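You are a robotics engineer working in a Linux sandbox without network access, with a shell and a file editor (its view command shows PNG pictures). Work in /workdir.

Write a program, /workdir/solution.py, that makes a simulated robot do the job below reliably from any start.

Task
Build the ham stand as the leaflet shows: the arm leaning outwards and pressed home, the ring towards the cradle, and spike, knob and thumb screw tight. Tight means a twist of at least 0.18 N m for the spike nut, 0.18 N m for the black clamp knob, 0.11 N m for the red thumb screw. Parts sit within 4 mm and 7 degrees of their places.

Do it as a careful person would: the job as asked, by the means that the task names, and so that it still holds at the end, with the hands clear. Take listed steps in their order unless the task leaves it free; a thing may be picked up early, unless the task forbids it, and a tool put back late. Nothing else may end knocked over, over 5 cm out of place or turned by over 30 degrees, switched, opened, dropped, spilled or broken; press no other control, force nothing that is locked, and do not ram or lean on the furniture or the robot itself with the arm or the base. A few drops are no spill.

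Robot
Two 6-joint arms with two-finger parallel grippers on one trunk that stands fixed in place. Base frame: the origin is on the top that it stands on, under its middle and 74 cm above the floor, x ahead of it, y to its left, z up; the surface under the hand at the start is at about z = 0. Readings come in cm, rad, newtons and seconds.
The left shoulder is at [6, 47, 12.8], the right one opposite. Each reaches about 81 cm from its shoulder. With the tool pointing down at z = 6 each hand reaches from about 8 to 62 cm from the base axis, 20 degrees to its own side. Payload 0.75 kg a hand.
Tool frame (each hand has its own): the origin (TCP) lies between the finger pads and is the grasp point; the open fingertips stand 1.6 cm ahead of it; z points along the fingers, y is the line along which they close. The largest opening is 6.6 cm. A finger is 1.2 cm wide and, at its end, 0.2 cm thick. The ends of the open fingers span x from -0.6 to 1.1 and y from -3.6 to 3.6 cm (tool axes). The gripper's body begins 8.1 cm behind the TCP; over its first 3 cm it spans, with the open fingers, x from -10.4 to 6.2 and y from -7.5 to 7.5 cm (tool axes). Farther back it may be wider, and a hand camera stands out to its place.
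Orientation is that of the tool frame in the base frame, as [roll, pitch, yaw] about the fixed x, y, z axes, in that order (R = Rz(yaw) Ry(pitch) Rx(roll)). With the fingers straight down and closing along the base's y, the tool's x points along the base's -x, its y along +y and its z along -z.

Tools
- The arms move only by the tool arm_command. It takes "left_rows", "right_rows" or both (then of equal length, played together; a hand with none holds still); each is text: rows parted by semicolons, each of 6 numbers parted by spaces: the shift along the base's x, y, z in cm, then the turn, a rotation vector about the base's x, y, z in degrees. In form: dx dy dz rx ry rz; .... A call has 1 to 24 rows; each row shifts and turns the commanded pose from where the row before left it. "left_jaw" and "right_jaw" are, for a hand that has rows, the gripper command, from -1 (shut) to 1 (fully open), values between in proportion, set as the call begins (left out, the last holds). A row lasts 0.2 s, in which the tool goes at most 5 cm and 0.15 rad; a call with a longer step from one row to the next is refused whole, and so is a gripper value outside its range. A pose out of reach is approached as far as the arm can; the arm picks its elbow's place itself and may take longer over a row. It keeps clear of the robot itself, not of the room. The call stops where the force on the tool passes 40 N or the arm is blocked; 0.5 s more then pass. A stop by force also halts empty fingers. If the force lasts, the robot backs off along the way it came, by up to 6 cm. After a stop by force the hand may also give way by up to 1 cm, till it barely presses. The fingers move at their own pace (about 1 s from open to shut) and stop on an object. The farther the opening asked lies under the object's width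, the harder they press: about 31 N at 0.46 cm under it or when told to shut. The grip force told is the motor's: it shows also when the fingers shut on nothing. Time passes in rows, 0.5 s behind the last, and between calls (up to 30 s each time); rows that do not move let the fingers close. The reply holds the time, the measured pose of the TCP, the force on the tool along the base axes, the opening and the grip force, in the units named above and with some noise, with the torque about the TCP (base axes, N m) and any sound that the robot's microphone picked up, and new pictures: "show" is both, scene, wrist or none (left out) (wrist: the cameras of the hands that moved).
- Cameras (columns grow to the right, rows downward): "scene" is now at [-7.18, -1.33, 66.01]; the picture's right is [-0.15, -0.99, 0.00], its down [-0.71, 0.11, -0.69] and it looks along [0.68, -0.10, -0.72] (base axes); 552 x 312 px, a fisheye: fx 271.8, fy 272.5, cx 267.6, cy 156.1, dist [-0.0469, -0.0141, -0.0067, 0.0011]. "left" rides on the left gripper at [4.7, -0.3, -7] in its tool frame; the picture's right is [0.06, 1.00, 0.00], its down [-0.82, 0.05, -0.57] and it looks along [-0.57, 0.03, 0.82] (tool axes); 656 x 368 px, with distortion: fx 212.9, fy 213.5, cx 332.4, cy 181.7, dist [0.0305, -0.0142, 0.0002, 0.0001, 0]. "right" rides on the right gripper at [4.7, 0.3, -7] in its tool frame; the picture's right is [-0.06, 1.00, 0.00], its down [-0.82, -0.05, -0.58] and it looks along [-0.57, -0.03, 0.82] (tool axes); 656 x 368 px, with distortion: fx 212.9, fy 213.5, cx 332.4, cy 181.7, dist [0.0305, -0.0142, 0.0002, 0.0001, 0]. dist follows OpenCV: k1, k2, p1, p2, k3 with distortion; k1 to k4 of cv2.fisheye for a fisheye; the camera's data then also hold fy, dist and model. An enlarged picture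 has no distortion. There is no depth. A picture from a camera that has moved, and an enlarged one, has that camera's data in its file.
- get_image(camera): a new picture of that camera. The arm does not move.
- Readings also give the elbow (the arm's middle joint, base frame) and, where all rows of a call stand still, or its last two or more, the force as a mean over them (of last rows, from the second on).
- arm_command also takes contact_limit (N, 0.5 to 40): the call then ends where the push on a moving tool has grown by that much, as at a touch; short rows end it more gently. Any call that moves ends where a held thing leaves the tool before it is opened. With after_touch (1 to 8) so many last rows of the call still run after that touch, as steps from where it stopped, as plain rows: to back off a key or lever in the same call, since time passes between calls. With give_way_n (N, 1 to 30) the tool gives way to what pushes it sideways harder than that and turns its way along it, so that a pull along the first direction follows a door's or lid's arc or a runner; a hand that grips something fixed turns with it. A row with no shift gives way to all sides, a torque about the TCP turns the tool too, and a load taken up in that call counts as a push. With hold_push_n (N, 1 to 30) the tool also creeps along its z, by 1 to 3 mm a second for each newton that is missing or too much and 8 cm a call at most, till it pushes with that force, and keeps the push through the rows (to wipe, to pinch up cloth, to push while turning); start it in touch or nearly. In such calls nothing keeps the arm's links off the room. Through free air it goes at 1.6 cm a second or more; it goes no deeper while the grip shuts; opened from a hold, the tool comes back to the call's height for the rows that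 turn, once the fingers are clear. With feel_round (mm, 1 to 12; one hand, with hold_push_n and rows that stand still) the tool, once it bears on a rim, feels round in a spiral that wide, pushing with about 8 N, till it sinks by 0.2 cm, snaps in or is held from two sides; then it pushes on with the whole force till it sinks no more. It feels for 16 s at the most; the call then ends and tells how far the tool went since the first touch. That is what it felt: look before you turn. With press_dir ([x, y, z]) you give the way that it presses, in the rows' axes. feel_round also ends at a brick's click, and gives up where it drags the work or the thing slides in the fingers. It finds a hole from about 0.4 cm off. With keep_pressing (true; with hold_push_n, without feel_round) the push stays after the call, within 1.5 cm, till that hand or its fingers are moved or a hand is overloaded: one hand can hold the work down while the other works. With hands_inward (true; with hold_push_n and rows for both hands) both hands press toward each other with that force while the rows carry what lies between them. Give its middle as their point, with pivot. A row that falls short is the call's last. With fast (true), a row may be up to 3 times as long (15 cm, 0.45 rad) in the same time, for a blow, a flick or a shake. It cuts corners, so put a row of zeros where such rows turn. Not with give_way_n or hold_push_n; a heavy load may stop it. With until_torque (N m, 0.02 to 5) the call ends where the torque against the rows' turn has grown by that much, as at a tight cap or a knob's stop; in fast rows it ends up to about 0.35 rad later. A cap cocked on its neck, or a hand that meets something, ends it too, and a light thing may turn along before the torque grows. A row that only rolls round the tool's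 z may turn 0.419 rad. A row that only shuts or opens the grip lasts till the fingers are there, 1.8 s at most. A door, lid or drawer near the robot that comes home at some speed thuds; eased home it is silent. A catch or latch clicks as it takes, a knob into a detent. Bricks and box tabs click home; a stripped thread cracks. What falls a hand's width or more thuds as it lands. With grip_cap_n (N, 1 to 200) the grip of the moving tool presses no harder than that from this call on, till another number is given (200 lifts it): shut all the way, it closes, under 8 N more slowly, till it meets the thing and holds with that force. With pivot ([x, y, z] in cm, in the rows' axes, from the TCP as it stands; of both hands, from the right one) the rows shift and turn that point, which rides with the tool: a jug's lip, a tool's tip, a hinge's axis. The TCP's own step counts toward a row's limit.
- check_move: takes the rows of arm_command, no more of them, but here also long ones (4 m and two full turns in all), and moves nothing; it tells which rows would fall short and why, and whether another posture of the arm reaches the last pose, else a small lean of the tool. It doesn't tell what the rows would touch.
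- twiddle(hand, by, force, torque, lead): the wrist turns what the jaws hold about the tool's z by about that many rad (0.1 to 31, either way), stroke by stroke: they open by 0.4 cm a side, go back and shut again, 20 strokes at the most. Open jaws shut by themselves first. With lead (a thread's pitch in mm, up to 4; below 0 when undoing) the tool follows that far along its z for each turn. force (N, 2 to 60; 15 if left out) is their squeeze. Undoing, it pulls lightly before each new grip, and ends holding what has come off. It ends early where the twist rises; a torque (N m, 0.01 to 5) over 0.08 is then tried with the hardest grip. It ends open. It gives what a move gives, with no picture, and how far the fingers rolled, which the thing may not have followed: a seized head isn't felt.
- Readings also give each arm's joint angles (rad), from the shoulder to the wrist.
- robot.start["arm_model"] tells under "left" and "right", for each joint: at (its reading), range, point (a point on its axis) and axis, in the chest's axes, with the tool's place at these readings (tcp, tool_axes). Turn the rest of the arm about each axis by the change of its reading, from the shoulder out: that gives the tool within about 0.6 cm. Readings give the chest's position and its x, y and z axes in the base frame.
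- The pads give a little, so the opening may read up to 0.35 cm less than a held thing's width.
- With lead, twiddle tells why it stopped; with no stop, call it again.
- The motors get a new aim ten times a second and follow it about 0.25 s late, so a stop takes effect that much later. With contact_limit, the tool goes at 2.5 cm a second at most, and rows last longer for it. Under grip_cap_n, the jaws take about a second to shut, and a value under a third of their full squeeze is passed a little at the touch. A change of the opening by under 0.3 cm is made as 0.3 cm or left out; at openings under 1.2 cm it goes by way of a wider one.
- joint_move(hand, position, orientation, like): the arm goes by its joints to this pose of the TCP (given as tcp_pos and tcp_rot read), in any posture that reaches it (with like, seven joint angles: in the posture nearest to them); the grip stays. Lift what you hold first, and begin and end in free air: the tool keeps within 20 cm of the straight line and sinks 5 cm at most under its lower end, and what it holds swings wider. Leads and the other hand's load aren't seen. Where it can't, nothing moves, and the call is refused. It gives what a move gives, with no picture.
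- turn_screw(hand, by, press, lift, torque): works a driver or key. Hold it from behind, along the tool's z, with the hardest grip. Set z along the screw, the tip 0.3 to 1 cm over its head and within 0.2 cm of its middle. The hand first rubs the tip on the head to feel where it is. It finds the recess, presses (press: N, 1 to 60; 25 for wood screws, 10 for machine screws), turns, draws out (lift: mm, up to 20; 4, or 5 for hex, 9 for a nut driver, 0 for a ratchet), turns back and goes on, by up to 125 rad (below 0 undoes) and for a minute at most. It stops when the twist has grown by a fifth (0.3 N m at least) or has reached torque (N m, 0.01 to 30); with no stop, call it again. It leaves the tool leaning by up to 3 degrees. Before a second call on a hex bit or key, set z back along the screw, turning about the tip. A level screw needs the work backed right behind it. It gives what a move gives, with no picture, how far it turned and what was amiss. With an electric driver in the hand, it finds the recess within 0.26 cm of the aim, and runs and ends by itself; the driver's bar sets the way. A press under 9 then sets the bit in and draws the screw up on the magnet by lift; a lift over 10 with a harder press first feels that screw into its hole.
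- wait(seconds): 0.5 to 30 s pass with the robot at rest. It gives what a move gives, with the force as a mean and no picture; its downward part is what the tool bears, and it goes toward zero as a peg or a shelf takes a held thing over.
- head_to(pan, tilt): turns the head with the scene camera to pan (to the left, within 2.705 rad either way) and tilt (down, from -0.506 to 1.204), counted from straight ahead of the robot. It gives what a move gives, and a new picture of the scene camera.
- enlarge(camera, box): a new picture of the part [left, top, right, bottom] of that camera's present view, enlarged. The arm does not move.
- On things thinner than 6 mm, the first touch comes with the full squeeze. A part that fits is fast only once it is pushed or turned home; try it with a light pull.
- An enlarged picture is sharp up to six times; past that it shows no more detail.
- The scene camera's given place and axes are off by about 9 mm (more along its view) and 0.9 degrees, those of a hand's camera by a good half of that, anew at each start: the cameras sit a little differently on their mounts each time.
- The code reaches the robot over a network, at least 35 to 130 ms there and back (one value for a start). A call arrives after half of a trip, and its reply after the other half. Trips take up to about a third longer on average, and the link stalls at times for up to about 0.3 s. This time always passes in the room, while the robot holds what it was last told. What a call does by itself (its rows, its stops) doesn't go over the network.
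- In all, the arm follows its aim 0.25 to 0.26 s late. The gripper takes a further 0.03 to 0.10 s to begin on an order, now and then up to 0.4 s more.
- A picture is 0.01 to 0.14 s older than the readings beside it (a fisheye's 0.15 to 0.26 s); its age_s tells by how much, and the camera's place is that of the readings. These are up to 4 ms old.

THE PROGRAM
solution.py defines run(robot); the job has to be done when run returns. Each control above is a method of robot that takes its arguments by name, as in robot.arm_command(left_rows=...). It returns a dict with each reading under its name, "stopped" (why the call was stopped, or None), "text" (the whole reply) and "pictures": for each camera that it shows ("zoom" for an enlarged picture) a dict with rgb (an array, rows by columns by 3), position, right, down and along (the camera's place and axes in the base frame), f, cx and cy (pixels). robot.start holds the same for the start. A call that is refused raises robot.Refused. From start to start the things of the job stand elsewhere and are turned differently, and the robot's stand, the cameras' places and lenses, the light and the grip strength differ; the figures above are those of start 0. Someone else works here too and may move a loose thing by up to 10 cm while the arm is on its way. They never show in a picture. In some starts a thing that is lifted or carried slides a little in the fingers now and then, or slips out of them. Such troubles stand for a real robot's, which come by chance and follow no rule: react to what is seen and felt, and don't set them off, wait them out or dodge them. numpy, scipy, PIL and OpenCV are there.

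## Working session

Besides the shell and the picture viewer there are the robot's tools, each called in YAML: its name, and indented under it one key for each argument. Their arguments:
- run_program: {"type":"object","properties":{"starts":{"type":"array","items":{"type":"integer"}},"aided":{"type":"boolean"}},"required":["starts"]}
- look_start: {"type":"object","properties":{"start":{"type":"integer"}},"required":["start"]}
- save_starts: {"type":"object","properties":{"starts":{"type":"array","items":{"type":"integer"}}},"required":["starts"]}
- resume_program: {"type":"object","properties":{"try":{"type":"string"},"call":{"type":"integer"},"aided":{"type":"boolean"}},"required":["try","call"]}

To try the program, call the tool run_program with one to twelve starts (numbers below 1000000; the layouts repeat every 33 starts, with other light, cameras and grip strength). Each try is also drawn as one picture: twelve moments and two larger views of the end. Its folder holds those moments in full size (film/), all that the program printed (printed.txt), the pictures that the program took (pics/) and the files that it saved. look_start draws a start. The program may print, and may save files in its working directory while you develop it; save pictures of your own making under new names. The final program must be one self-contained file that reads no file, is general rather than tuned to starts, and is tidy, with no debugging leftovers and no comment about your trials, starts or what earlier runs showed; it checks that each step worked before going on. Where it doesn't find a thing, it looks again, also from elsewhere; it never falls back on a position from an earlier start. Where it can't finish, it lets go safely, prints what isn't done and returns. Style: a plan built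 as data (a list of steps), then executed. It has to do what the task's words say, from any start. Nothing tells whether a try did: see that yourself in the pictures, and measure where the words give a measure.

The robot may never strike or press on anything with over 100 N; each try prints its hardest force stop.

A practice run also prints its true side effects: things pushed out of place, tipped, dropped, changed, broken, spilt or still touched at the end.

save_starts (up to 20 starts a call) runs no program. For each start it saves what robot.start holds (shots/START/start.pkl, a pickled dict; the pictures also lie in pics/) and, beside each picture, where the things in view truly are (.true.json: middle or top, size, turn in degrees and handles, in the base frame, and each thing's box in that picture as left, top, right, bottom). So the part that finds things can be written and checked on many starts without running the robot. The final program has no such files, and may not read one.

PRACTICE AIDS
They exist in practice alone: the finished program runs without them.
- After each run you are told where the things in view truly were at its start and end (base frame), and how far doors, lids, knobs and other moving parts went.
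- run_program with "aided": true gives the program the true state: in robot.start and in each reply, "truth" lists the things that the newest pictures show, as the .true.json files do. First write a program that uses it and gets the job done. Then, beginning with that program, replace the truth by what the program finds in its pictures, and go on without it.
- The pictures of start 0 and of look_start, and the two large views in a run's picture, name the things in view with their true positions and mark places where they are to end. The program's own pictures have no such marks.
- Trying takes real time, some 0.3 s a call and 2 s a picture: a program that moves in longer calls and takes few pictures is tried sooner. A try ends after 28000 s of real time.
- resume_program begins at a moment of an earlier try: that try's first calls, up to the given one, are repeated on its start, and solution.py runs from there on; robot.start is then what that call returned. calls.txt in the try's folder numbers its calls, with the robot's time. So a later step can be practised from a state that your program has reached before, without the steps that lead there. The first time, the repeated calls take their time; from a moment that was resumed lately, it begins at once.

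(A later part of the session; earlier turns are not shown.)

```bash
cd /workdir && cat src/50_parts.py src/55_world.py
```

```text
# ---------------------------------------------------------------- the kit

@dataclass
class Grasp:
    tool: np.ndarray    # in the part's frame
    width: float
    cost: float
    square: bool        # the tool's z lies on the part's axis

    @property
    def opening(self):
        return min(WIDEST, self.width + 1.5)


def pinches(point, across, width, tilts, bites, cost=0.0, down=-Z):
    """Grasps that close along across on a point, which lies a bite behind the fingertips.

    They come along down, turned about the closing line by each tilt (in degrees)."""
    across, result = unit(np.array(across, float)), []
    for sign, tilt, bite in product((1, -1), tilts, bites):
        along = rot(across * tilt * DEG) @ down
        axes = np.c_[np.cross(sign * across, along), sign * across, along]
        square = bool(along @ Z < -0.999 and np.hypot(*point[:2]) < 0.01)
        tool = pose(point + axes @ [0 if square else -PAD_X, 0, bite - TIP], axes)
        result.append(Grasp(tool, width, cost + 2 * (max(bites) - bite), square))
    return result


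@dataclass
class Kind:
    shape: Shape
    boxes: list
    colour: str
    rests: tuple = (Z,)     # the part's directions that may point up when it lies on the table
    turns: int = 1          # in how many turns about its z it looks the same
    grasps: list = field(default_factory=list)

    def __post_init__(self):
        self.cloud = self.shape.cloud(0.7)
        self.round = self.turns > 4

    def rest(self, up, position=(0, 0), yaw=0.0):
        """Its pose on the table, with its middle over the position."""
        axes = rot(Z * yaw) @ (rot(X * np.pi) if up @ Z < -0.999 else swing(up, Z))
        middle = axes @ self.shape.centre
        return pose(np.r_[position - middle[:2], -(self.shape.points @ axes[2]).min()], axes)

    def settled(self, place, up):
        """Its pose on the table that is nearest to the given one."""
        level = swing(place[:3, :3] @ up, Z) @ place[:3, :3] @ self.rest(up)[:3, :3].T
        return self.rest(up, apply(place, self.shape.centre)[:2], heading(level[:, 0]))


def leaning(degrees):
    """The direction that points up when a part has rolled this far about its x."""
    return rot(-X * degrees * DEG) @ Z


def stud(neck, bottom, shoulder, top):
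    return (loft([oblong(neck, neck, bottom), oblong(neck, neck, shoulder - 0.12),
                  oblong(neck - 0.17, neck - 0.17, shoulder)])
            + lathe([(0.395, shoulder), (0.395, top - 0.29), (0.235, top)], 20))


def bored(radius, height, bore, chamfer):
    return lathe([(radius, 0), (radius, height), (bore + chamfer, height), (bore, height - chamfer), (bore, 0)],
                 closed=True)


def plate(length, width, thickness, hole, x=0.0):
    return loft([oblong(length, width, 0, x), oblong(length, width, thickness, x),
                 oblong(hole, hole, thickness), oblong(hole, hole, 0)], closed=True)


def arm_side(y, inset):
    """The wooden arm's bowed outline at this y, drawn in by the rounding of its edges."""
    share = np.linspace(0, 1, 11)
    bow, z = 4 * share * (1 - share), inset + share * (ARM_TOP - 2 * inset)
    back, front = -2.1 + 2.78 * share - 0.137 * bow, 2.08 + 2.2 * share - 0.905 * bow
    return np.r_[np.c_[back + inset, np.full(11, y), z], np.c_[front - inset, np.full(11, y), z][::-1]]


def wing_head(length, width, z, corner=0.14):
    return [(i * (length / 2 - a), j * (width / 2 - b), z)
            for i, j, order in ((1, 1, 1), (-1, 1, -1), (-1, -1, 1), (1, -1, -1))
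            for a, b in [(0, corner), (corner, 0)][::order]]


STUD_X, SOCKET_X, PLATE_TOP, SHANK_TOP, STUD_TOP, SOCKET_TOP = -11.0, 13.5, 2.3, 5.46, 6.55, 4.55
ARM_X, ARM_TOP, NECK_TOP, ARM_STUD_TOP, TENON = 2.48, 12.2, 12.82, 14.88, 2.25
BOSS_X, BOSS_TOP, SCREW_SHAFT, HOLDER_TOP = -5.5, 8.41, 1.87, 2.4
DISH_RADIUS, DISH_TOP, DISH_FLOOR, SPACER_TOP, CRADLE_TOP, RING_TOP, WASHER_TOP = 5.45, 1.9, 0.4, 2.0, 0.8, 0.61, 0.835
WING = shift(0, 2.818, 0.783) @ turn(X * 0.841) @ shift(y=2.33)
WINGS = (WING, turn(Z * np.pi) @ WING)
BAND = shift(BOSS_X, 0, 3.92) @ turn(Y * np.pi / 2)
AROUND, SIDEWAYS, NEAR_TOP = range(-180, 180, 5), range(-140, 141, 5), range(-35, 36, 5)

KINDS = {
    'base': Kind(
        block(38, 15, 0.5, PLATE_TOP) + block(1, 1, 0, 0.5) + stud(1.0, PLATE_TOP, SHANK_TOP, STUD_TOP).moved(shift(STUD_X))
        + loft([oblong(4.26, 3.66, PLATE_TOP), oblong(4.26, 3.66, SOCKET_TOP), oblong(3.48, 2.88, SOCKET_TOP),
                oblong(3.08, 2.48, SOCKET_TOP - 0.5), oblong(3.08, 2.48, PLATE_TOP)], closed=True).moved(shift(SOCKET_X)),
        [box(38, 15, 0, PLATE_TOP), drum(0.6, 0, STUD_TOP, STUD_X), box(4.3, 3.7, 0, SOCKET_TOP, SOCKET_X)], 'dark'),
    'holder': Kind(
        block(12, 7, 0, HOLDER_TOP) + loop(oblong(3.11, 2.51, HOLDER_TOP, -2.5)) + loop(oblong(0.92, 0.92, HOLDER_TOP, 4.2)),
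        [box(12, 7, 0, HOLDER_TOP)], 'dark'),
    'dish': Kind(
        lathe([(DISH_RADIUS, 0), (DISH_RADIUS, DISH_TOP), (5.14, DISH_TOP), (5.14, 0.8), (5.04, 0.6), (4.84, 0.47),
               (4.54, DISH_FLOOR), (0.775, DISH_FLOOR), (0.775, 0)], 48, True),
        [drum(DISH_RADIUS, 0, DISH_FLOOR)]
        + [box(0.45, 2.8, 0, DISH_TOP, 5.22, turn(Z * angle * DEG)) for angle in range(0, 360, 30)], 'steel', (Z, -Z), 24,
        pinches((5.3, 0, 1.5), X, 0.3, NEAR_TOP, (0.7, 0.45))),
    'spacer': Kind(
        bored(2.1, SPACER_TOP, 0.785, 0.09), [drum(2.1, 0, SPACER_TOP)], 'dark', (Z, Y), 24,
        pinches((0, 0, 1.2), X, 4.2, SIDEWAYS, (0.8, 0.5))),
    'cradle': Kind(
        sum((block(5, 4.66, -0.41, 0).moved(wing) for wing in WINGS), plate(5, 5.63, CRADLE_TOP, 1.074)),
        [box(5, 5.7, 0, CRADLE_TOP)] + [box(5, 4.7, -0.41, 0, frame=wing) for wing in WINGS], 'steel', (Z, X, -Z), 2,
        pinches((0, 0, 0.5), X, 5.0, NEAR_TOP, (0.35, 0.15))),
    'nut': Kind(
        lathe([(0.53, 0), (1.27, 0), (1.27, 1.47), (0.89, 1.47), (0.12, 3.96), (0.001, 3.96), (0.001, 1), (0.4, 1),
               (0.4, 0.13)], 24, True),
        [drum(1.28, 0, 1.47), drum(0.6, 0, 4.0)], 'steel', (Z, Y), 24,
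        pinches((0, 0, 0.9), X, 2.5, SIDEWAYS, (0.65, 0.4))),
    'arm': Kind(
        loft([oblong(2.6, 2.0, -TENON), oblong(3.0, 2.4, 0.2 - TENON), oblong(3.0, 2.4, 0)])
        + loft([arm_side(y, inset) for y, inset in ((-1.7, 0.25), (-1.61, 0.09), (-1.45, 0), (1.45, 0), (1.61, 0.09),
                                                    (1.7, 0.25))])
        + stud(1.19, ARM_TOP, NECK_TOP, ARM_STUD_TOP).moved(shift(ARM_X)),
        [box(3, 2.4, -TENON, 0), box(4.3, 3.4, 0, 4, 0.05), box(3.6, 3.4, 4, 8.2, 0.6), box(4.5, 3.4, 8.2, ARM_TOP, 2.05),
         drum(0.6, ARM_TOP, ARM_STUD_TOP, ARM_X)], 'wood', (Y, -Y, unit(X - 0.2 * Z)), 1,
        pinches((0.83, 0, 6.8), (1, 0, -0.225), 3.0, SIDEWAYS, (1.2,), down=unit(-Z - 0.225 * X))
        + pinches((2.2, 0, 11.0), Y, 3.4, NEAR_TOP, (1.0,))),
    'ring': Kind(
        plate(8.7, 3.21, RING_TOP, 1.265, -2.55)
        + lathe([(3.5, -0.905), (3.5, 0.905), (3.1, 0.905), (3.1, -0.905)], closed=True).moved(BAND)
        + lathe([(0.945, 7.2), (0.945, BOSS_TOP), (0.595, BOSS_TOP), (0.447, BOSS_TOP - 0.15), (0.447, 7.2)], 24,
                True).moved(shift(BOSS_X)),
        [box(8.7, 3.2, 0, RING_TOP, -2.55), drum(3.5, -0.91, 0.91, frame=BAND), drum(0.95, 7, BOSS_TOP, BOSS_X)],
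        'steel', (Z, X), 1,
        pinches((BOSS_X, 0, 7.6), X, 1.85, NEAR_TOP, (1.2,), 6.0)
        + [grasp for grasp in pinches((0, 0, 0.4), Y, 3.2, range(-30, 1, 5), (0.3,)) if grasp.tool[0, 0] > 0]),
    'washer': Kind(
        bored(1.35, WASHER_TOP, 0.465, 0.085), [drum(1.35, 0, WASHER_TOP)], 'brass', (Z, Y), 24,
        pinches((0, 0, 0.5), X, 2.7, SIDEWAYS, (0.35, 0.15))),
    'knob': Kind(
        lathe([(1.31, 0), (1.56, 0.82), (1.7, 1.3), (1.7, 2.18), (1.58, 2.41), (1.13, 2.77)]),
        [drum(1.7, 0, 2.75)], 'dark', (Z, Y, -Z), 24,
        pinches((0, 0, 1.75), X, 3.4, AROUND, (0.8,))),
    'screw': Kind(
        loft([wing_head(3.26, 0.85, 2.55), wing_head(3.4, 0.99, 2.69), wing_head(3.4, 0.99, 3.92),
              wing_head(3.26, 0.85, 4.06)])
        + lathe([(0.853, SCREW_SHAFT), (0.853, 2.55)], 24) + lathe([(0.23, 0), (0.39, 0.23), (0.39, SCREW_SHAFT)], 16),
        [box(3.4, 1.0, 2.5, 4.0), drum(0.85, SCREW_SHAFT, 2.6), drum(0.4, 0, 2)], 'red', (leaning(103), -Z), 2,
        pinches((0, 0, 3.3), X, 3.4, AROUND, (0.55, 0.3, 0.1))),
}


@dataclass
class Seat:
    """Where a part goes on its carrier. It meets the carrier at the first of its gates, and narrows at the others."""
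    carrier: str
    place: np.ndarray
    gates: tuple
    torque: float = 0.0


def on_stud(z, gates=(STUD_TOP, SHANK_TOP), torque=0.0):
    return Seat('base', shift(STUD_X, 0, z), tuple(gate - z for gate in gates), torque)


def on_arm(z, gates=(ARM_STUD_TOP,), torque=0.0):
    return Seat('arm', shift(ARM_X, 0, z), tuple(gate - z for gate in gates), torque)


SEATS = {
    'dish': on_stud(PLATE_TOP),
    'spacer': on_stud(PLATE_TOP + DISH_FLOOR),
    'cradle': on_stud(PLATE_TOP + DISH_FLOOR + SPACER_TOP),
    'nut': on_stud(PLATE_TOP + DISH_FLOOR + SPACER_TOP + CRADLE_TOP, (STUD_TOP,), 0.18),
    'arm': Seat('base', shift(SOCKET_X, 0, SOCKET_TOP), (TENON,)),
    'ring': on_arm(ARM_TOP, (ARM_STUD_TOP, NECK_TOP)),
    'washer': on_arm(ARM_TOP + RING_TOP),
    'knob': on_arm(ARM_TOP + RING_TOP + WASHER_TOP, torque=0.18),
    'screw': Seat('ring', shift(BOSS_X, 0, BOSS_TOP - SCREW_SHAFT), (SCREW_SHAFT,), 0.11),
}
HOLDER_SEATS = {
    'screw': [Seat('holder', shift(4.2, 0, HOLDER_TOP - SCREW_SHAFT) @ turn(Z * yaw * DEG), (SCREW_SHAFT,))
              for yaw in range(0, 180, 15)],
    'arm': [Seat('holder', shift(-2.5, 0, HOLDER_TOP) @ turn(Z * yaw), (TENON,)) for yaw in (0, np.pi)],
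}


# ---------------------------------------------------------------- the world

class Trouble(Exception):
    """A step has not gone as it should."""


def rod(a, b, radius):
    return drum(radius, -radius / 2, np.linalg.norm(b - a) + radius / 2, frame=pose(a, swing(Z, b - a)))


ROBOT_BOXES = [drum(6.5, 0, 70)] + [drum(radius, 0, top, frame=pose(shoulder(side) * [1, 1, 0]))
                                    for side in SIDES for radius, top in ((10.3, 3.5), (7.5, 16))]
TABLE = box(400, 400, -10, 0)
PLAY = spread(0.07, 0.2 * DEG)


class World:
    """Where the hands and the things are believed to be, and how much room there is between them."""

    def __init__(self):
        self.belief = Belief()
        self.joints, self.openings = {}, {}
        self.carrier = {}           # for each thing: the hand or thing that it rides on, or None for the table
        self.seats = {}             # for each thing that sits on another: the seat
        self.furniture = []
        self.belief.put('scene', np.eye(4), spread((0.9, 0.9, 1.5), 0.9 * DEG))
        for side in SIDES:
            self.belief.put(side + ' foot', np.eye(4), spread(0.5, 0.5 * DEG))
            self.belief.put(side + ' play', np.eye(4), PLAY)
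            self.belief.put(side + ' lens', np.eye(4), spread(0.7, 0.6 * DEG))
            for index, (axis, error) in enumerate(zip(JOINT_AXES, (0.8, 0.5, 0.5, 2.0, 2.0, 2.0))):
                self.belief.put(f'{side} {index}', np.eye(4), spread(0.04, (0.1 + error * axis) * DEG))

    def chain(self, name):
        if name is None:
            return []
        if name in SIDES:
            return arm_chain(name, self.joints[name])
        return self.chain(self.carrier[name]) + [name]

    def place(self, name):
        return self.belief.locate(self.chain(name))

    def held_by(self, side):
        return next((name for name, carrier in self.carrier.items() if carrier == side), None)

    def lay(self, name, place, sideways, yaw, tilt=0.3 * DEG):
        """Notes that a thing lies on the table."""
        self.carrier[name] = None
        self.belief.put(name, place, spread((sideways, sideways, 0.03 + tilt), (tilt, tilt, yaw), inv(place)))

    def root(self, name):
        """The thing on the table, or the hand, that a thing rides on in the end."""
        return name if name in SIDES or self.carrier[name] is None else self.root(self.carrier[name])

    def take(self, name, side, planned):
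        """Notes that a hand has shut on a thing, which centres and squares it between the fingers."""
        twist = gap(inv(self.place(side)) @ self.place(name) @ inv(planned), np.eye(4)) * [1, 0, 1, 0, 1, 0]
        self.carrier[name] = side
        self.belief.put(name, nudge(np.eye(4), twist) @ planned, 0.0)
        self.may_slip(name, (0.15, 0.08, 0.15), (3, 4, 3))

    def may_slip(self, name, shifts=(0.1, 0.02, 0.1), degrees=(0.7, 2, 0.7)):
        """Allows for a held thing to have moved between the fingertips."""
        in_hand = self.belief.poses[name]
        lever = np.block([[np.eye(3), np.cross(np.eye(3), in_hand[:3, 3] - Z).T], [np.zeros((3, 3)), np.eye(3)]])
        lever = np.kron(np.eye(2), in_hand[:3, :3].T) @ lever
        self.belief.loosen(name, lever @ spread(shifts, np.array(degrees) * DEG) @ lever.T)

    def seat(self, name, seat, spin=np.eye(4), doubt=spread(0.06, 1.5 * DEG)):
        self.carrier[name], self.seats[name] = seat.carrier, seat
        self.belief.put(name, seat.place @ spin, doubt)

    def arm_boxes(self, side):
        links = frames(side, self.joints[side])
        tool, points = links[5], [link[:3, 3] for link in links]
        return [rod(points[1], points[2], 5.0), rod(points[2], points[3], 3.5), rod(points[3], apply(tool, -11 * Z), 4.5),
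                box(16.8, 15, -15, -8, -2, tool), box(4.8, self.openings[side] + 7, -8, TIP, frame=tool)]

    def obstacles(self, side=None, ignore=()):
        boxes = ROBOT_BOXES + self.furniture
        for name, carrier in self.carrier.items():
            if name not in ignore and (side is None or carrier != side):
                place = self.place(name)
                boxes.extend((place @ frame, half, radius) for frame, half, radius in KINDS[name].boxes)
        return boxes + [part for other in SIDES if side not in (None, other) for part in self.arm_boxes(other)]

    def shapes(self, without):
        """All that can hide a thing from a camera."""
        result = [KINDS[name].shape.moved(self.place(name)) for name in self.carrier if name != without]
        for side in SIDES:
            tool, points = self.place(side), [link[:3, 3] for link in frames(side, self.joints[side])]
            result += [shape.moved(tool @ shift(y=sign * self.openings[side] / 2)) for sign, shape in FINGERS.items()]
            result.append(PALM.moved(tool @ shift(z=-1)))
            for a, b in zip([points[0] * [1, 1, 0]] + points[1:3], points[1:4]):
                result.append(lathe([(4, 0), (4, np.linalg.norm(b - a))], 6).moved(pose(a, swing(Z, b - a))))
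        return result


class Space:
    """The free room of one arm, with a given opening and load, among obstacles that stand still."""

    def __init__(self, side, boxes, opening, load=np.zeros((0, 3))):
        self.side, self.boxes = side, boxes
        self.points = np.r_[hand_cloud(opening), load]
        self.margins = np.r_[np.full(len(PALM_CLOUD), 0.5), np.full(len(self.points) - len(PALM_CLOUD), 0.1)]
        self.margins[len(self.points) - len(load):] = -0.1

    def room(self, joints):
        """How far the arm is from coming too near anything (3 cm at most)."""
        links = frames(self.side, joints)
        upper, elbow, wrist = (links[index][:3, 3] for index in (1, 2, 3))
        bones = np.r_[np.linspace(upper, elbow, 11)[6:], np.linspace(elbow, wrist, 11)]
        points = apply(links[5], self.points)
        middle = apply(links[5], -8 * Z)
        gaps = distances(self.boxes, np.r_[[middle], bones])
        near = gaps[:, 0] <= max(np.linalg.norm(points - middle, axis=1).max() + 3.5, gaps[:, 0].min())
        hand = distances([part for part, chosen in zip(self.boxes, near) if chosen], points)
        return min(3.0, gaps[:, 1:].min() - 5.0, (hand - self.margins).min())

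    def passable(self, corners, margin):
        """Whether the arm keeps the margin along straight joint moves; near its ends less will do."""
        path = subdivide(self.side, corners, 1.5, 0.1)
        moves = np.r_[0, np.cumsum(np.abs(np.diff(path, axis=0)) @ [40, 40, 40, 20, 20, 8])]
        wanted = np.minimum(margin, np.minimum(min(self.room(path[0]), margin) + 0.1 * moves,
                                               min(self.room(path[-1]), margin) + 0.1 * (moves[-1] - moves))) - 0.15
        order = np.argsort(np.arange(len(path)) % 5, kind='stable')
        return all(self.room(path[index]) >= wanted[index] for index in order)

    def raised(self, joints, height):
        """The joints with the hand's lowest point at this height, drawn in as far as the reach demands."""
        tool = frames(self.side, joints)[5]
        rise = max(0.0, height - apply(tool, self.points)[:, 2].min())
        inwards = unit((shoulder(self.side) - apply(tool, -WRIST * Z)) * [1, 1, 0])
        for pull in (0, 2, 4, 7, 11, 16, 22, -4, -8):
            candidate = joints_for(self.side, pose(rise * Z + pull * inwards) @ tool)
            if leeway(candidate) > min(0.0, leeway(joints)) and abs(candidate[5] - joints[5]) < 2:
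                return candidate
        return joints

    def route(self, start, goal, margin=1.5):
        """The corners of a free way from start to goal, as low as it can be."""
        ways = [[]] + [[self.raised(start, height), self.raised(goal, height)] for height in (4, 7, 10, 14, 19, 25, 31)]
        random = np.random.default_rng(0)
        for _ in range(120):
            first, last = ways[random.integers(1, 8)]
            between = (first + last) / 2 + random.normal(0, [0.25, 0.35, 0.35, 0.2, 0.2, 0.5])
            ways.append([first, np.clip(between, LOWEST, HIGHEST), last])
        for share, choice in ((1.0, ways[:40]), (0.5, ways)):
            for way in choice:
                if self.passable([start, *way, goal], share * margin):
                    return [*way, goal]
        raise Trouble(f'the {self.side} hand has no free way')


def subdivide(side, corners, step, angle):
    """Joints along straight joint moves, so close that the tool goes a step or turns an angle at most."""
    path = [corners[0]]
    for start, end in zip(corners, corners[1:]):
        tools = frames(side, np.linspace(start, end, 13))[5]
        shifts = np.linalg.norm(np.diff(tools[:, :3, 3], axis=0), axis=1)
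        turns = np.linalg.norm(np.diff(tools[:, :3, :3], axis=0), axis=(1, 2)) / np.sqrt(2)
        count = int(12 * max(shifts.max() / step, turns.max() / angle) + 0.999)
        path.extend(np.linspace(start, end, count + 1)[1:])
```

```bash
cd /workdir && cat src/60_hand.py src/65_eyes.py
```

```text
# ---------------------------------------------------------------- moving a hand

DEAD_BAND = np.array([3.0, 6.5, 4.5, 4.0, 5.0, 5.0]) / 1000     # how far friction lets each joint trail its aim
LEVERS = np.array([40, 40, 35, 20, 20, 5])                      # about how far a joint is from what it moves


class Hand:
    """Moves one arm. Joint values are as the robot reads them; tool poses are the true ones."""

    def __init__(self, robot, world, side):
        self.robot, self.world, self.side = robot, world, side
        self.read(robot.start)
        self.aim = self.joints      # what the motors are told
        self.goal = self.joints     # where that is meant to bring them

    def read(self, reply):
        self.reply = reply
        self.told = pose(reply[self.side + '_tcp_pos'],
                         Rotation.from_euler('xyz', reply[self.side + '_tcp_rot']).as_matrix())
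        joints = joints_for(self.side, self.told)
        way = np.abs(joints - self.world.joints.get(self.side, joints)) @ LEVERS
        self.world.belief.fade(self.side + ' play', np.exp(-way / 150), PLAY)
        self.world.joints[self.side] = self.joints = joints
        self.world.openings[self.side] = self.opening = reply[self.side + '_opening']

    @property
    def tool(self):
        return self.world.place(self.side)

    def joints_to(self, tools):
        """The readings at which the true tool has these poses."""
        ideal = joints = joints_for(self.side, tools)
        for _ in range(4):
            reached = joints_for(self.side, self.world.belief.locate(arm_chain(self.side, joints)))
            joints = joints + wrap(ideal - reached)
            joints[..., 2] = np.maximum(joints[..., 2], 0.12)
        return joints

    def send(self, rows, opening=None, **options):
        """One call with these twists as its rows. Returns why the robot stopped, if it did."""
        if opening is not None:
            options[self.side + '_jaw'] = float(np.clip(2 * opening / WIDEST - 1, -1, 1))
        options[self.side + '_rows'] = '; '.join(
            ' '.join(f'{value:.4f}' for value in row / np.repeat([1, DEG], 3)) for row in rows)
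        self.read(self.robot.arm_command(**options))
        return self.reply['stopped']

    def command(self, aims, **options):
        """Moves the motors' aim through these joint values."""
        aims = subdivide(self.side, [self.aim, *aims], 4.6, 0.145)
        for first in range(0, len(aims) - 1, 24):
            tools = frames(self.side, aims[first:first + 25])[5]
            if self.send([gap(b, a) for a, b in zip(tools, tools[1:])], **options):
                self.aim = self.goal = self.joints
                return self.reply['stopped']
        self.aim = aims[-1]
        return None

    def drive(self, path, **options):
        """Goes along joint values with each joint's aim one dead band ahead of it."""
        rates = np.diff(path, axis=0, prepend=[self.goal])
        self.before, self.heading = self.joints, np.clip(rates * LEVERS / 0.01, -1, 1)
        self.goal = path[-1]
        return self.command(path + DEAD_BAND * self.heading, **options)

    def tally(self):
        """After a free move: works out from the readings where the aim has got to."""
        way = np.sign(self.heading[-1])
        self.aim = np.where((self.joints - self.before) * way > 0.001, self.joints + DEAD_BAND * way,
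                            np.clip(self.aim, self.joints - DEAD_BAND, self.joints + DEAD_BAND))
        self.goal = self.joints

    def follow(self, corners, step=3.0, **options):
        """Goes through free air, in stretches after each of which the drift is taken out."""
        path = subdivide(self.side, [self.goal, *corners], step, 0.11)[1:]
        for stretch in np.split(path, [cut for cut in range(len(path) - 3, 1, -16)][::-1]):
            stopped = self.drive(stretch, **options) if len(stretch) else None
            if stopped:
                raise Trouble(f'the {self.side} hand was stopped: {stopped}')
            self.tally()

    def line(self, tool, step):
        """The joints along a straight line to a tool pose."""
        start = self.world.belief.locate(arm_chain(self.side, self.goal))
        twist = gap(tool, start)
        count = int(max(np.linalg.norm(twist[:3]) / step, np.linalg.norm(twist[3:]) / 0.1)) + 1
        path = self.joints_to(np.array([nudge(start, twist * share) for share in np.linspace(0, 1, count + 1)[1:]]))
        if np.abs(np.diff(path, axis=0, prepend=[self.goal])).max() > 0.7:
            raise Trouble(f'the {self.side} hand cannot follow a straight line here')
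        return path

    def slide(self, tool, **options):
        self.follow(self.line(tool, 1.5), **options)

    def push(self, tool, step=0.5, **options):
        """Aims at a tool pose that it may be kept from reaching."""
        return self.drive(self.line(tool, step), **options)

    def settle(self, tool, point=None, within=0.08, tries=5):
        """Corrects until a point that rides with the tool is where it would be at this tool pose."""
        point = tool[:3, 3] if point is None else point
        for _ in range(tries):
            miss = apply(self.tool @ inv(tool), point) - point
            if np.all(np.abs(miss) < within) and np.linalg.norm(gap(tool, self.tool)[3:]) < 1.0 * DEG:
                break
            self.slide(tool)

    def relax(self):
        """Takes the push off the motors."""
        self.command([self.joints])
        self.aim = self.goal = self.joints

    def jaw(self, opening, **options):
        self.send([np.zeros(6)], opening, **options)

    def space(self, ignore=(), opening=None):
        held = self.world.held_by(self.side)
        load = apply(self.world.belief.poses[held], KINDS[held].cloud) if held else np.zeros((0, 3))
        return Space(self.side, [TABLE] + self.world.obstacles(self.side, ignore), opening or self.opening, load)

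    def travel(self, tool, opening=None, margin=1.5):
        """Goes to a tool pose by a free way."""
        start, goal = joints_for(self.side, self.tool), joints_for(self.side, tool)
        corners = self.space(opening=max(self.opening, opening or 0)).route(start, goal, margin)
        self.follow(self.joints_to(frames(self.side, np.array(corners))[5]), opening=opening)


# ---------------------------------------------------------------- looking

class Eyes:
    """Takes pictures and works what they show into the world."""

    def __init__(self, robot, world, hands):
        self.robot, self.world, self.hands = robot, world, hands
        self.wide = {camera: self.view(camera, picture) for camera, picture in robot.start['pictures'].items()}

    def view(self, camera, picture):
        view = View(picture)
        view.source = camera
        if camera == 'scene':
            middle = self.wide['scene'].told if 'scene' in getattr(self, 'wide', {}) else view.told
            view.mount = [middle, 'scene', inv(middle) @ view.told]
        else:
            view.mount = [LENS, camera + ' lens', inv(self.hands[camera].told @ LENS) @ view.told]
        return self.aimed(view)

    def chain(self, view):
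        return self.world.chain(None if view.source == 'scene' else view.source) + view.mount

    def aimed(self, view):
        view.camera = self.world.belief.locate(self.chain(view))
        return view

    def turn_head(self, pan, tilt):
        picture = self.robot.head_to(pan=pan, tilt=tilt)['pictures']['scene']
        del self.wide['scene']
        self.wide['scene'] = self.view('scene', picture)

    def shoot(self, camera, points=None, border=1.0):
        """A picture: the whole view, or the part round these points enlarged."""
        wide = self.aimed(self.wide[camera])
        if points is not None:
            pixels = wide.project(points)
            spare = border * wide.focal[0] / np.linalg.norm(points - wide.eye, axis=1)[:, None]
            corner = np.array([wide.width, wide.height])
            low = np.clip((pixels - spare).min(axis=0), 0, corner - 60)
            high = np.clip((pixels + spare).max(axis=0), low + 60, corner)
            if np.all(high - low < 0.9 * corner) or camera == 'scene':
                reply = self.robot.enlarge(camera=camera, box=[int(value) for value in (*low, *high)])
                return self.view(camera, reply['pictures']['zoom'])
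        return self.view(camera, self.robot.get_image(camera=camera)['pictures'][camera])

    def match(self, view, shape, chain, blockers, spin=False):
        """The best fit of a shape near where its chain puts it, and what the filter needs to take it in."""
        self.aimed(view)
        prior, slopes, covariance = self.world.belief.relative(chain, self.chain(view))
        middle = apply(prior, shape.centre)
        distance = np.linalg.norm(middle - view.eye)
        sight = pose(rotation=swing(Z, middle - view.eye))
        covariance = covariance + spread((0.012, 0.012, 0.003 * distance), 0.03 / shape.radius, sight)
        across = np.linalg.eigvalsh(sight[:3, :2].T @ covariance[:3, :3] @ sight[:3, :2])[-1] ** 0.5
        twist = np.linalg.eigvalsh(covariance[3:, 3:])[-1] ** 0.5
        blur = np.hypot(across, twist * shape.radius / 2) / distance * view.focal[0]
        if len(view.outline(shape, prior, blockers, count=120)[0]) < 12:
            return None
        starts = [(prior, 2.5)] + [(prior, min(8, 1.5 * blur))] * int(blur > 2.5)
        if blur > 4:
            random = np.random.default_rng(0)
            guesses = [prior] + [nudge(prior, random.multivariate_normal(np.zeros(6), covariance))
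                                 for _ in range(int(min(24, blur)))]
            starts += [(start, 6) for start in seek(shape, guesses, view, 3 * across, blockers)]
        results = []
        for start, reach in starts:
            place, after, support = fit(shape, prior, covariance, [view], start, blockers, reach)
            change = gap(place, prior)
            surprise = np.sqrt(change @ np.linalg.solve(covariance, change))
            results.append(Match(support - 0.004 * surprise ** 2, support, surprise, (slopes, covariance, change, after)))
        return max(results, key=lambda result: result.score)

    def observe(self, view, name, least=0.5):
        """Corrects the belief by a thing's outline. True if it is there, None if it is out of sight."""
        found = self.match(view, KINDS[name].shape, self.world.chain(name), self.world.shapes(without=name))
        if found is None:
            return None
        if found.support < least or found.surprise > 6:
            return False
        self.world.belief.absorb(*found.update)
        return True

    def observe_fingers(self, view):
        found = self.match(view, finger_edges(self.world.openings[view.source]), self.world.chain(view.source), ())
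        if found is None or found.support < 0.55:
            return False
        self.world.belief.absorb(*found.update)
        return True


@dataclass
class Match:
    score: float
    support: float
    surprise: float
    update: tuple
```

```bash
cd /workdir && cat src/75_planner.py src/80_skills.py
```

```text
# ---------------------------------------------------------------- planning where to hold a part and where to put it

STAND_OFF = 4.0     # how far the hand is drawn back to look at what it takes or has left


@dataclass
class Berth:
    """A pose in which a part stays when the hand lets go: on the table or in a seat."""
    place: np.ndarray
    seat: Seat = None
    cost: float = 0.0

    @property
    def rise(self):
        return self.seat.gates[0] + 0.8 if self.seat else 1.5


@dataclass
class Hold:
    """A hand's grasp on a part at a berth. The spin is a turn after which the part looks the same."""
    side: str
    grasp: Grasp
    spin: np.ndarray
    berth: Berth


def actual_grasp(world, name):
    side, in_hand = world.carrier[name], world.belief.poses[name]
    square = angle_between(in_hand[:3, 2], -Z) < 10 * DEG and np.linalg.norm(inv(in_hand)[:2, 3]) < 0.6
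    return Grasp(inv(in_hand), world.openings[side], 0.0, square)


def free_spots(world, name, avoid=()):
    """Places on the table with room for a part, the roomiest first, well spread."""
    spots = np.array(list(product(np.arange(10, 50, 2.0), np.arange(-56, 57, 2.0), [1.0])))
    room = distances(world.obstacles(ignore=[name]) + list(avoid), spots).min(axis=0) - KINDS[name].shape.radius
    chosen = []
    while room.max() > 1.5 and len(chosen) < 36:
        chosen.append((spots[room.argmax(), :2], 0.5 * max(0.0, 5 - room.max())))
        room[np.linalg.norm(spots - spots[room.argmax()], axis=1) < 6] = 0
    return chosen


def table_berths(world, name, ups, avoid=()):
    kind = KINDS[name]
    return [Berth(kind.rest(up, spot, yaw), None, cost + 3 * (kind.round and abs(up[2]) < 0.9))
            for spot, cost in free_spots(world, name, avoid) for up in ups
            for yaw in ([0] if kind.round and abs(up[2]) > 0.9 else np.arange(12) * np.pi / 6)]


def seat_berth(world, seat, cost=0.0):
    return Berth(world.place(seat.carrier) @ seat.place, seat, cost)


class Regrasps:
    """Finds the easiest way, by one grasp or several, from where a part is to one of the goals."""

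    def __init__(self, world, name, start, goals, stops):
        self.name, self.kind, self.berths, self.goals = name, KINDS[name], [start] + goals + stops, len(goals)
        self.holder = world.carrier[name] if start is None else None
        self.grasps = self.kind.grasps + ([actual_grasp(world, name)] if start is None else [])
        self.spins = spins(Z, np.arange(self.kind.turns) * 2 * np.pi / self.kind.turns)
        self.tools = self.spins[None] @ np.array([grasp.tool for grasp in self.grasps])[:, None]
        self.boxes, self.over_table = world.obstacles(ignore=[name]), {}
        self.costs = np.array([self.ease(berth) for berth in self.berths], np.float32)
        if start is None:
            self.costs[0, list(SIDES).index(self.holder), -1] = 0

    def ease(self, berth):
        """For each hand, grasp and spin: how awkward the arm's posture is at this berth."""
        costs = np.full((2, *self.tools.shape[:2]), np.inf)
        if berth is None:
            return costs
        level = tuple(berth.place[2].round(3))
        if level not in self.over_table:
            heights = berth.place[2] @ self.tools
            corners = np.array([np.pad(hand_corners(grasp.opening), ((0, 0), (0, 1)), constant_values=1)
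                                for grasp in self.grasps])
            lowest = heights @ corners.transpose(0, 2, 1) - 0.4 * (corners[:, None, :, 2] < -5)
            self.over_table[level] = (lowest.min(axis=2) > 0.02) & (heights[..., 2] < -0.3)
        usable = self.over_table[level]
        if berth.seat and berth.seat.torque:
            usable = usable & np.array([grasp.square for grasp in self.grasps])[:, None]
        tools = berth.place @ self.tools[usable]
        tilt = np.arccos(np.clip(-tools[:, 2, 2], -1, 1))
        for index, side in enumerate(SIDES):
            if np.linalg.norm(berth.place[:3, 3] - shoulder(side)) < 82:
                joints = joints_for(side, np.array([tools, shift(z=berth.rise) @ tools, tools @ shift(z=-STAND_OFF)]))
                spare = (leeway(joints) + [[0], [0], [0.08]]).min(axis=0)
                cost = 12 * np.maximum(0.3 - spare, 0) + 2 * tilt ** 2 + 0.1 * joints[0, :, 5] ** 2 + joints[0, :, 3] ** 2
                costs[index][usable] = np.where(spare > 0.02, cost, np.inf)
        return costs

    def crowding(self, hold):
        """The added cost of things near the hand."""
        tool = hold.berth.place @ hold.spin @ hold.grasp.tool
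        joints = joints_for(hold.side, np.array([tool, tool @ shift(z=-STAND_OFF), shift(z=hold.berth.rise) @ tool]))
        space = Space(hold.side, self.boxes, hold.grasp.opening)
        room = space.room(joints[0])
        if room > -0.05:
            room = min(room, *(space.room(others) for others in joints[1:]))
        return np.inf if room < -0.05 else 4 * max(0.0, 1.2 - room) + 10 * max(0.0, 0.3 - room)

    def cheapest(self, best):
        """The cost of the cheapest way, and its holds as (berth, hand and grasp)."""
        extra = np.tile([8 + grasp.cost for grasp in self.grasps], 2)
        stay = np.array([berth.cost if berth else 0 for berth in self.berths])
        reached, rounds, found = np.r_[0, np.full(len(best) - 1, np.inf)], [], (np.inf, None)
        for _ in range(4 if len(best) > self.goals + 1 else 1):
            picks = reached[:, None] + best
            puts = picks.min(axis=0) + extra + best
            rounds.append((picks.argmin(axis=0), puts.argmin(axis=1)))
            reached = np.r_[np.inf, (puts.min(axis=1) + stay)[1:]]
            berth = 1 + reached[1:1 + self.goals].argmin()
            if reached[berth] < found[0]:
                found = (reached[berth], [])
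                for sources, grasps in rounds[::-1]:
                    found[1][:0] = [(sources[grasps[berth]], grasps[berth]), (berth, grasps[berth])]
                    berth = sources[grasps[berth]]
            reached[1:1 + self.goals] = np.inf
            if reached.min() + 8 > found[0]:
                break
        return found

    def solve(self):
        """The cost and the holds. What stands near a hold is only looked at once the hold seems worth having."""
        costs = self.costs.reshape(len(self.berths), -1, self.kind.turns)
        best, checked = costs.min(axis=2), np.zeros(costs.shape, bool)
        checked[0] = self.holder is not None
        while True:
            total, way = self.cheapest(best)
            if way is None:
                return np.inf, []
            holds, sure = [], True
            for berth, option in way:
                side, grasp = list(SIDES)[option // len(self.grasps)], self.grasps[option % len(self.grasps)]
                while True:
                    spin = costs[berth, option].argmin()
                    hold = Hold(side, grasp, self.spins[spin], self.berths[berth])
                    if checked[berth, option, spin] or np.isinf(costs[berth, option, spin]):
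                        break
                    costs[berth, option, spin] += self.crowding(hold)
                    checked[berth, option, spin] = True
                sure &= costs[berth, option, spin] < best[berth, option] + 0.2
                best[berth, option] = costs[berth, option, spin]
                holds.append(hold)
            if sure:
                return total, holds


def plan_holds(world, name, goals, avoid=()):
    """The holds that bring a part to one of the goals: where it is taken, where it is put, and so on."""
    kind, carrier = KINDS[name], world.carrier[name]
    lodgings = HOLDER_SEATS.get(name, []) if 'holder' in world.carrier else []
    start = None if carrier in SIDES else Berth(world.place(name), world.seats.get(name))
    up = min(kind.rests, key=lambda rest: angle_between(rest, world.place(name)[2, :3]))
    cost, holds = Regrasps(world, name, start, goals, []).solve()
    for ups, enough in (({tuple(up), tuple(kind.rests[0])}, 19), (kind.rests, np.inf)):
        if cost >= enough:
            stops = table_berths(world, name, np.array(list(ups)), avoid) + [seat_berth(world, seat) for seat in lodgings]
            cost, holds = Regrasps(world, name, start, goals, stops).solve()
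    if not holds:
        raise Trouble(f'no hand can bring the {name} to its place')
    return holds


# ---------------------------------------------------------------- handling

class Lost(Trouble):
    """A thing is not where it was believed to be."""


def facing(yaw, tilt=0.0):
    """The tool's axes with the fingers down, the camera on the side of yaw, and tilted towards it."""
    return rot(Z * yaw) @ rot(X * np.pi) @ rot(Y * tilt)


class Worker:
    """Takes parts and puts them where they belong."""

    def __init__(self, robot):
        self.robot, self.world = robot, World()
        self.belief = self.world.belief
        self.hands = {side: Hand(robot, self.world, side) for side in SIDES}
        self.eyes = Eyes(robot, self.world, self.hands)
        self.parked = set()

    def park(self, hand):
        if hand.side not in self.parked:
            hand.travel(pose((24, 50 * SIDES[hand.side], 32), facing(np.pi)), margin=3)
            self.parked.add(hand.side)

    def use(self, side):
        """The hand of this side, with the other one out of its way."""
        for hand in self.hands.values():
            if hand.side != side:
                self.park(hand)
        self.parked.discard(side)
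        return self.hands[side]

    def look_at(self, hand, name, border=1.0):
        view = self.eyes.shoot(hand.side, apply(self.world.place(name), KINDS[name].cloud), border)
        if not self.eyes.observe(view, name):
            raise Lost(name)

    def pick(self, name, hold):
        hand, grasp = self.use(hold.side), hold.grasp

        def tool(back=0.0):
            return self.world.place(name) @ hold.spin @ grasp.tool @ shift(z=-back)

        hand.travel(tool(STAND_OFF), grasp.opening)
        self.look_at(hand, name, 1.5)
        hand.slide(tool(1.0 + max(0.0, TIP - 0.5)))
        hand.settle(tool(1.0 + max(0.0, TIP - 0.5)), within=0.15)
        self.look_at(hand, name)
        hand.slide(tool(0.3))
        hand.settle(tool())
        hand.jaw(0)
        if not -0.45 < hand.opening - grasp.width < 0.3:
            print('width', hand.opening, grasp.width)
        self.world.seats.pop(name, None)
        self.world.take(name, hand.side, inv(hold.spin @ grasp.tool))
        hand.slide(shift(z=hold.berth.rise) @ hand.tool)
        self.look_at(hand, name)

    def put(self, name, hold):
        hand, berth = self.use(hold.side), hold.berth

        def tool(height, twist=0.0):
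            place = self.world.place(berth.seat.carrier) @ berth.seat.place if berth.seat else berth.place
            return shift(z=height) @ place @ turn(Z * twist) @ hold.spin @ inv(self.belief.poses[name])

        if berth.seat:
            self.sight(hand, name, berth, tool(berth.rise))
            self.insert(hand, name, berth.seat, tool)
        else:
            hand.travel(tool(berth.rise))
            self.world.may_slip(name)
            self.look_at(hand, name)
            hand.slide(tool(0.3))
            hand.settle(tool(0.3), self.world.place(name)[:3, 3], 0.15)
            hand.push(tool(-0.12))
        return tool

    def let_go(self, hand, name, hold):
        berth = hold.berth
        place = self.world.place(name)
        hand.jaw(min(WIDEST, hand.opening + 1.5))
        if berth.seat:
            self.world.seat(name, berth.seat, hold.spin)
        else:
            up = min(KINDS[name].rests, key=lambda rest: angle_between(rest, place[2, :3]))
            self.world.lay(name, KINDS[name].settled(place, up), 0.15, 2 * DEG)
        hand.tally()
        hand.slide(hand.tool @ shift(z=-STAND_OFF))
        self.look_at(hand, name)

    def sight(self, hand, name, berth, hover):
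        """Looks at the part and its seat together, from as near to the hovering pose as a clear view allows."""
        seat = berth.seat
        gate = apply(berth.place, seat.gates[0] * Z)
        marks = gate + np.r_[circle(0.8, 0, 6), circle(0.8, -1.2, 6)] * [1, 1, seat.carrier != 'holder']
        fingers = [shape.moved(shift(y=sign * hand.opening / 2)) for sign, shape in FINGERS.items()]
        blockers = fingers + [KINDS[name].shape.moved(self.belief.poses[name])]
        space, best = hand.space(), (-np.inf, hover)
        for x, y, z in product(range(-8, 9), range(-6, 7, 2), (0.3, 2)):
            tool = shift(*(hover[:3, :2] @ [x, y] * [1, 1, 0] + z * Z)) @ hover
            local = apply(inv(tool), marks)
            hidden = np.any([shape.hides(LENS[:3, 3], local) for shape in blockers], axis=0)
            merit = -12 * hidden.mean() - np.linalg.norm([x, y, z]) / 2
            if merit > best[0]:
                joints = joints_for(hand.side, tool)
                if leeway(joints) > 0 and space.room(joints) > 0.7:
                    best = merit, tool
        hand.travel(best[1])
        self.world.may_slip(name)
        held = apply(self.world.place(name), KINDS[name].cloud)
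        near = [other for other in self.world.carrier if other != name and self.world.root(other) == self.world.root(seat.carrier)]
        view = self.eyes.shoot(hand.side, np.r_[held, marks, marks - 2 * Z], 1.0)
        if not self.eyes.observe(view, name):
            raise Lost(name)
        for other in near:
            self.eyes.observe(view, other)

    def height_of(self, name, seat):
        return (inv(self.world.place(seat.carrier) @ seat.place) @ self.world.place(name))[2, 3]

    def insert(self, hand, name, seat, tool):
        hand.slide(tool(seat.gates[0] + 0.8))
        for gate in seat.gates:
            hand.slide(tool(gate + 0.3))
            hand.settle(tool(gate + 0.3), self.world.place(name)[:3, 3], (0.05, 0.05, 0.12))
            self.note(name, seat, 'over gate')
            hand.push(tool(gate - 0.45))
            self.note(name, seat, 'through gate %.2f' % (gate - 0.45))
            if self.height_of(name, seat) > gate - 0.25:
                for _ in range(2):
                    hand.send(np.zeros((3, 6)), hold_push_n=6, feel_round=3, press_dir=[0, 0, -1])
                    hand.aim = hand.goal = hand.joints
                    self.note(name, seat, 'felt')
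                    if self.height_of(name, seat) < gate - 0.25:
                        break
        if not seat.torque:
            hand.push(tool(-0.2), 0.8)
            self.note(name, seat, 'down')

    def note(self, name, seat, text):
        rel = inv(self.world.place(seat.carrier) @ seat.place) @ self.world.place(name)
        hand = self.hands[self.world.carrier[name]]
        print('  ', name, text, rel[:3, 3], 'axis', (rel[:2, 2] / DEG).round(1), 'yaw %.1f' % (heading(rel[:3, 0]) / DEG),
              'F', hand.reply[hand.side + '_force'], hand.reply[hand.side + '_ft_torque'], 'op', hand.opening)
```

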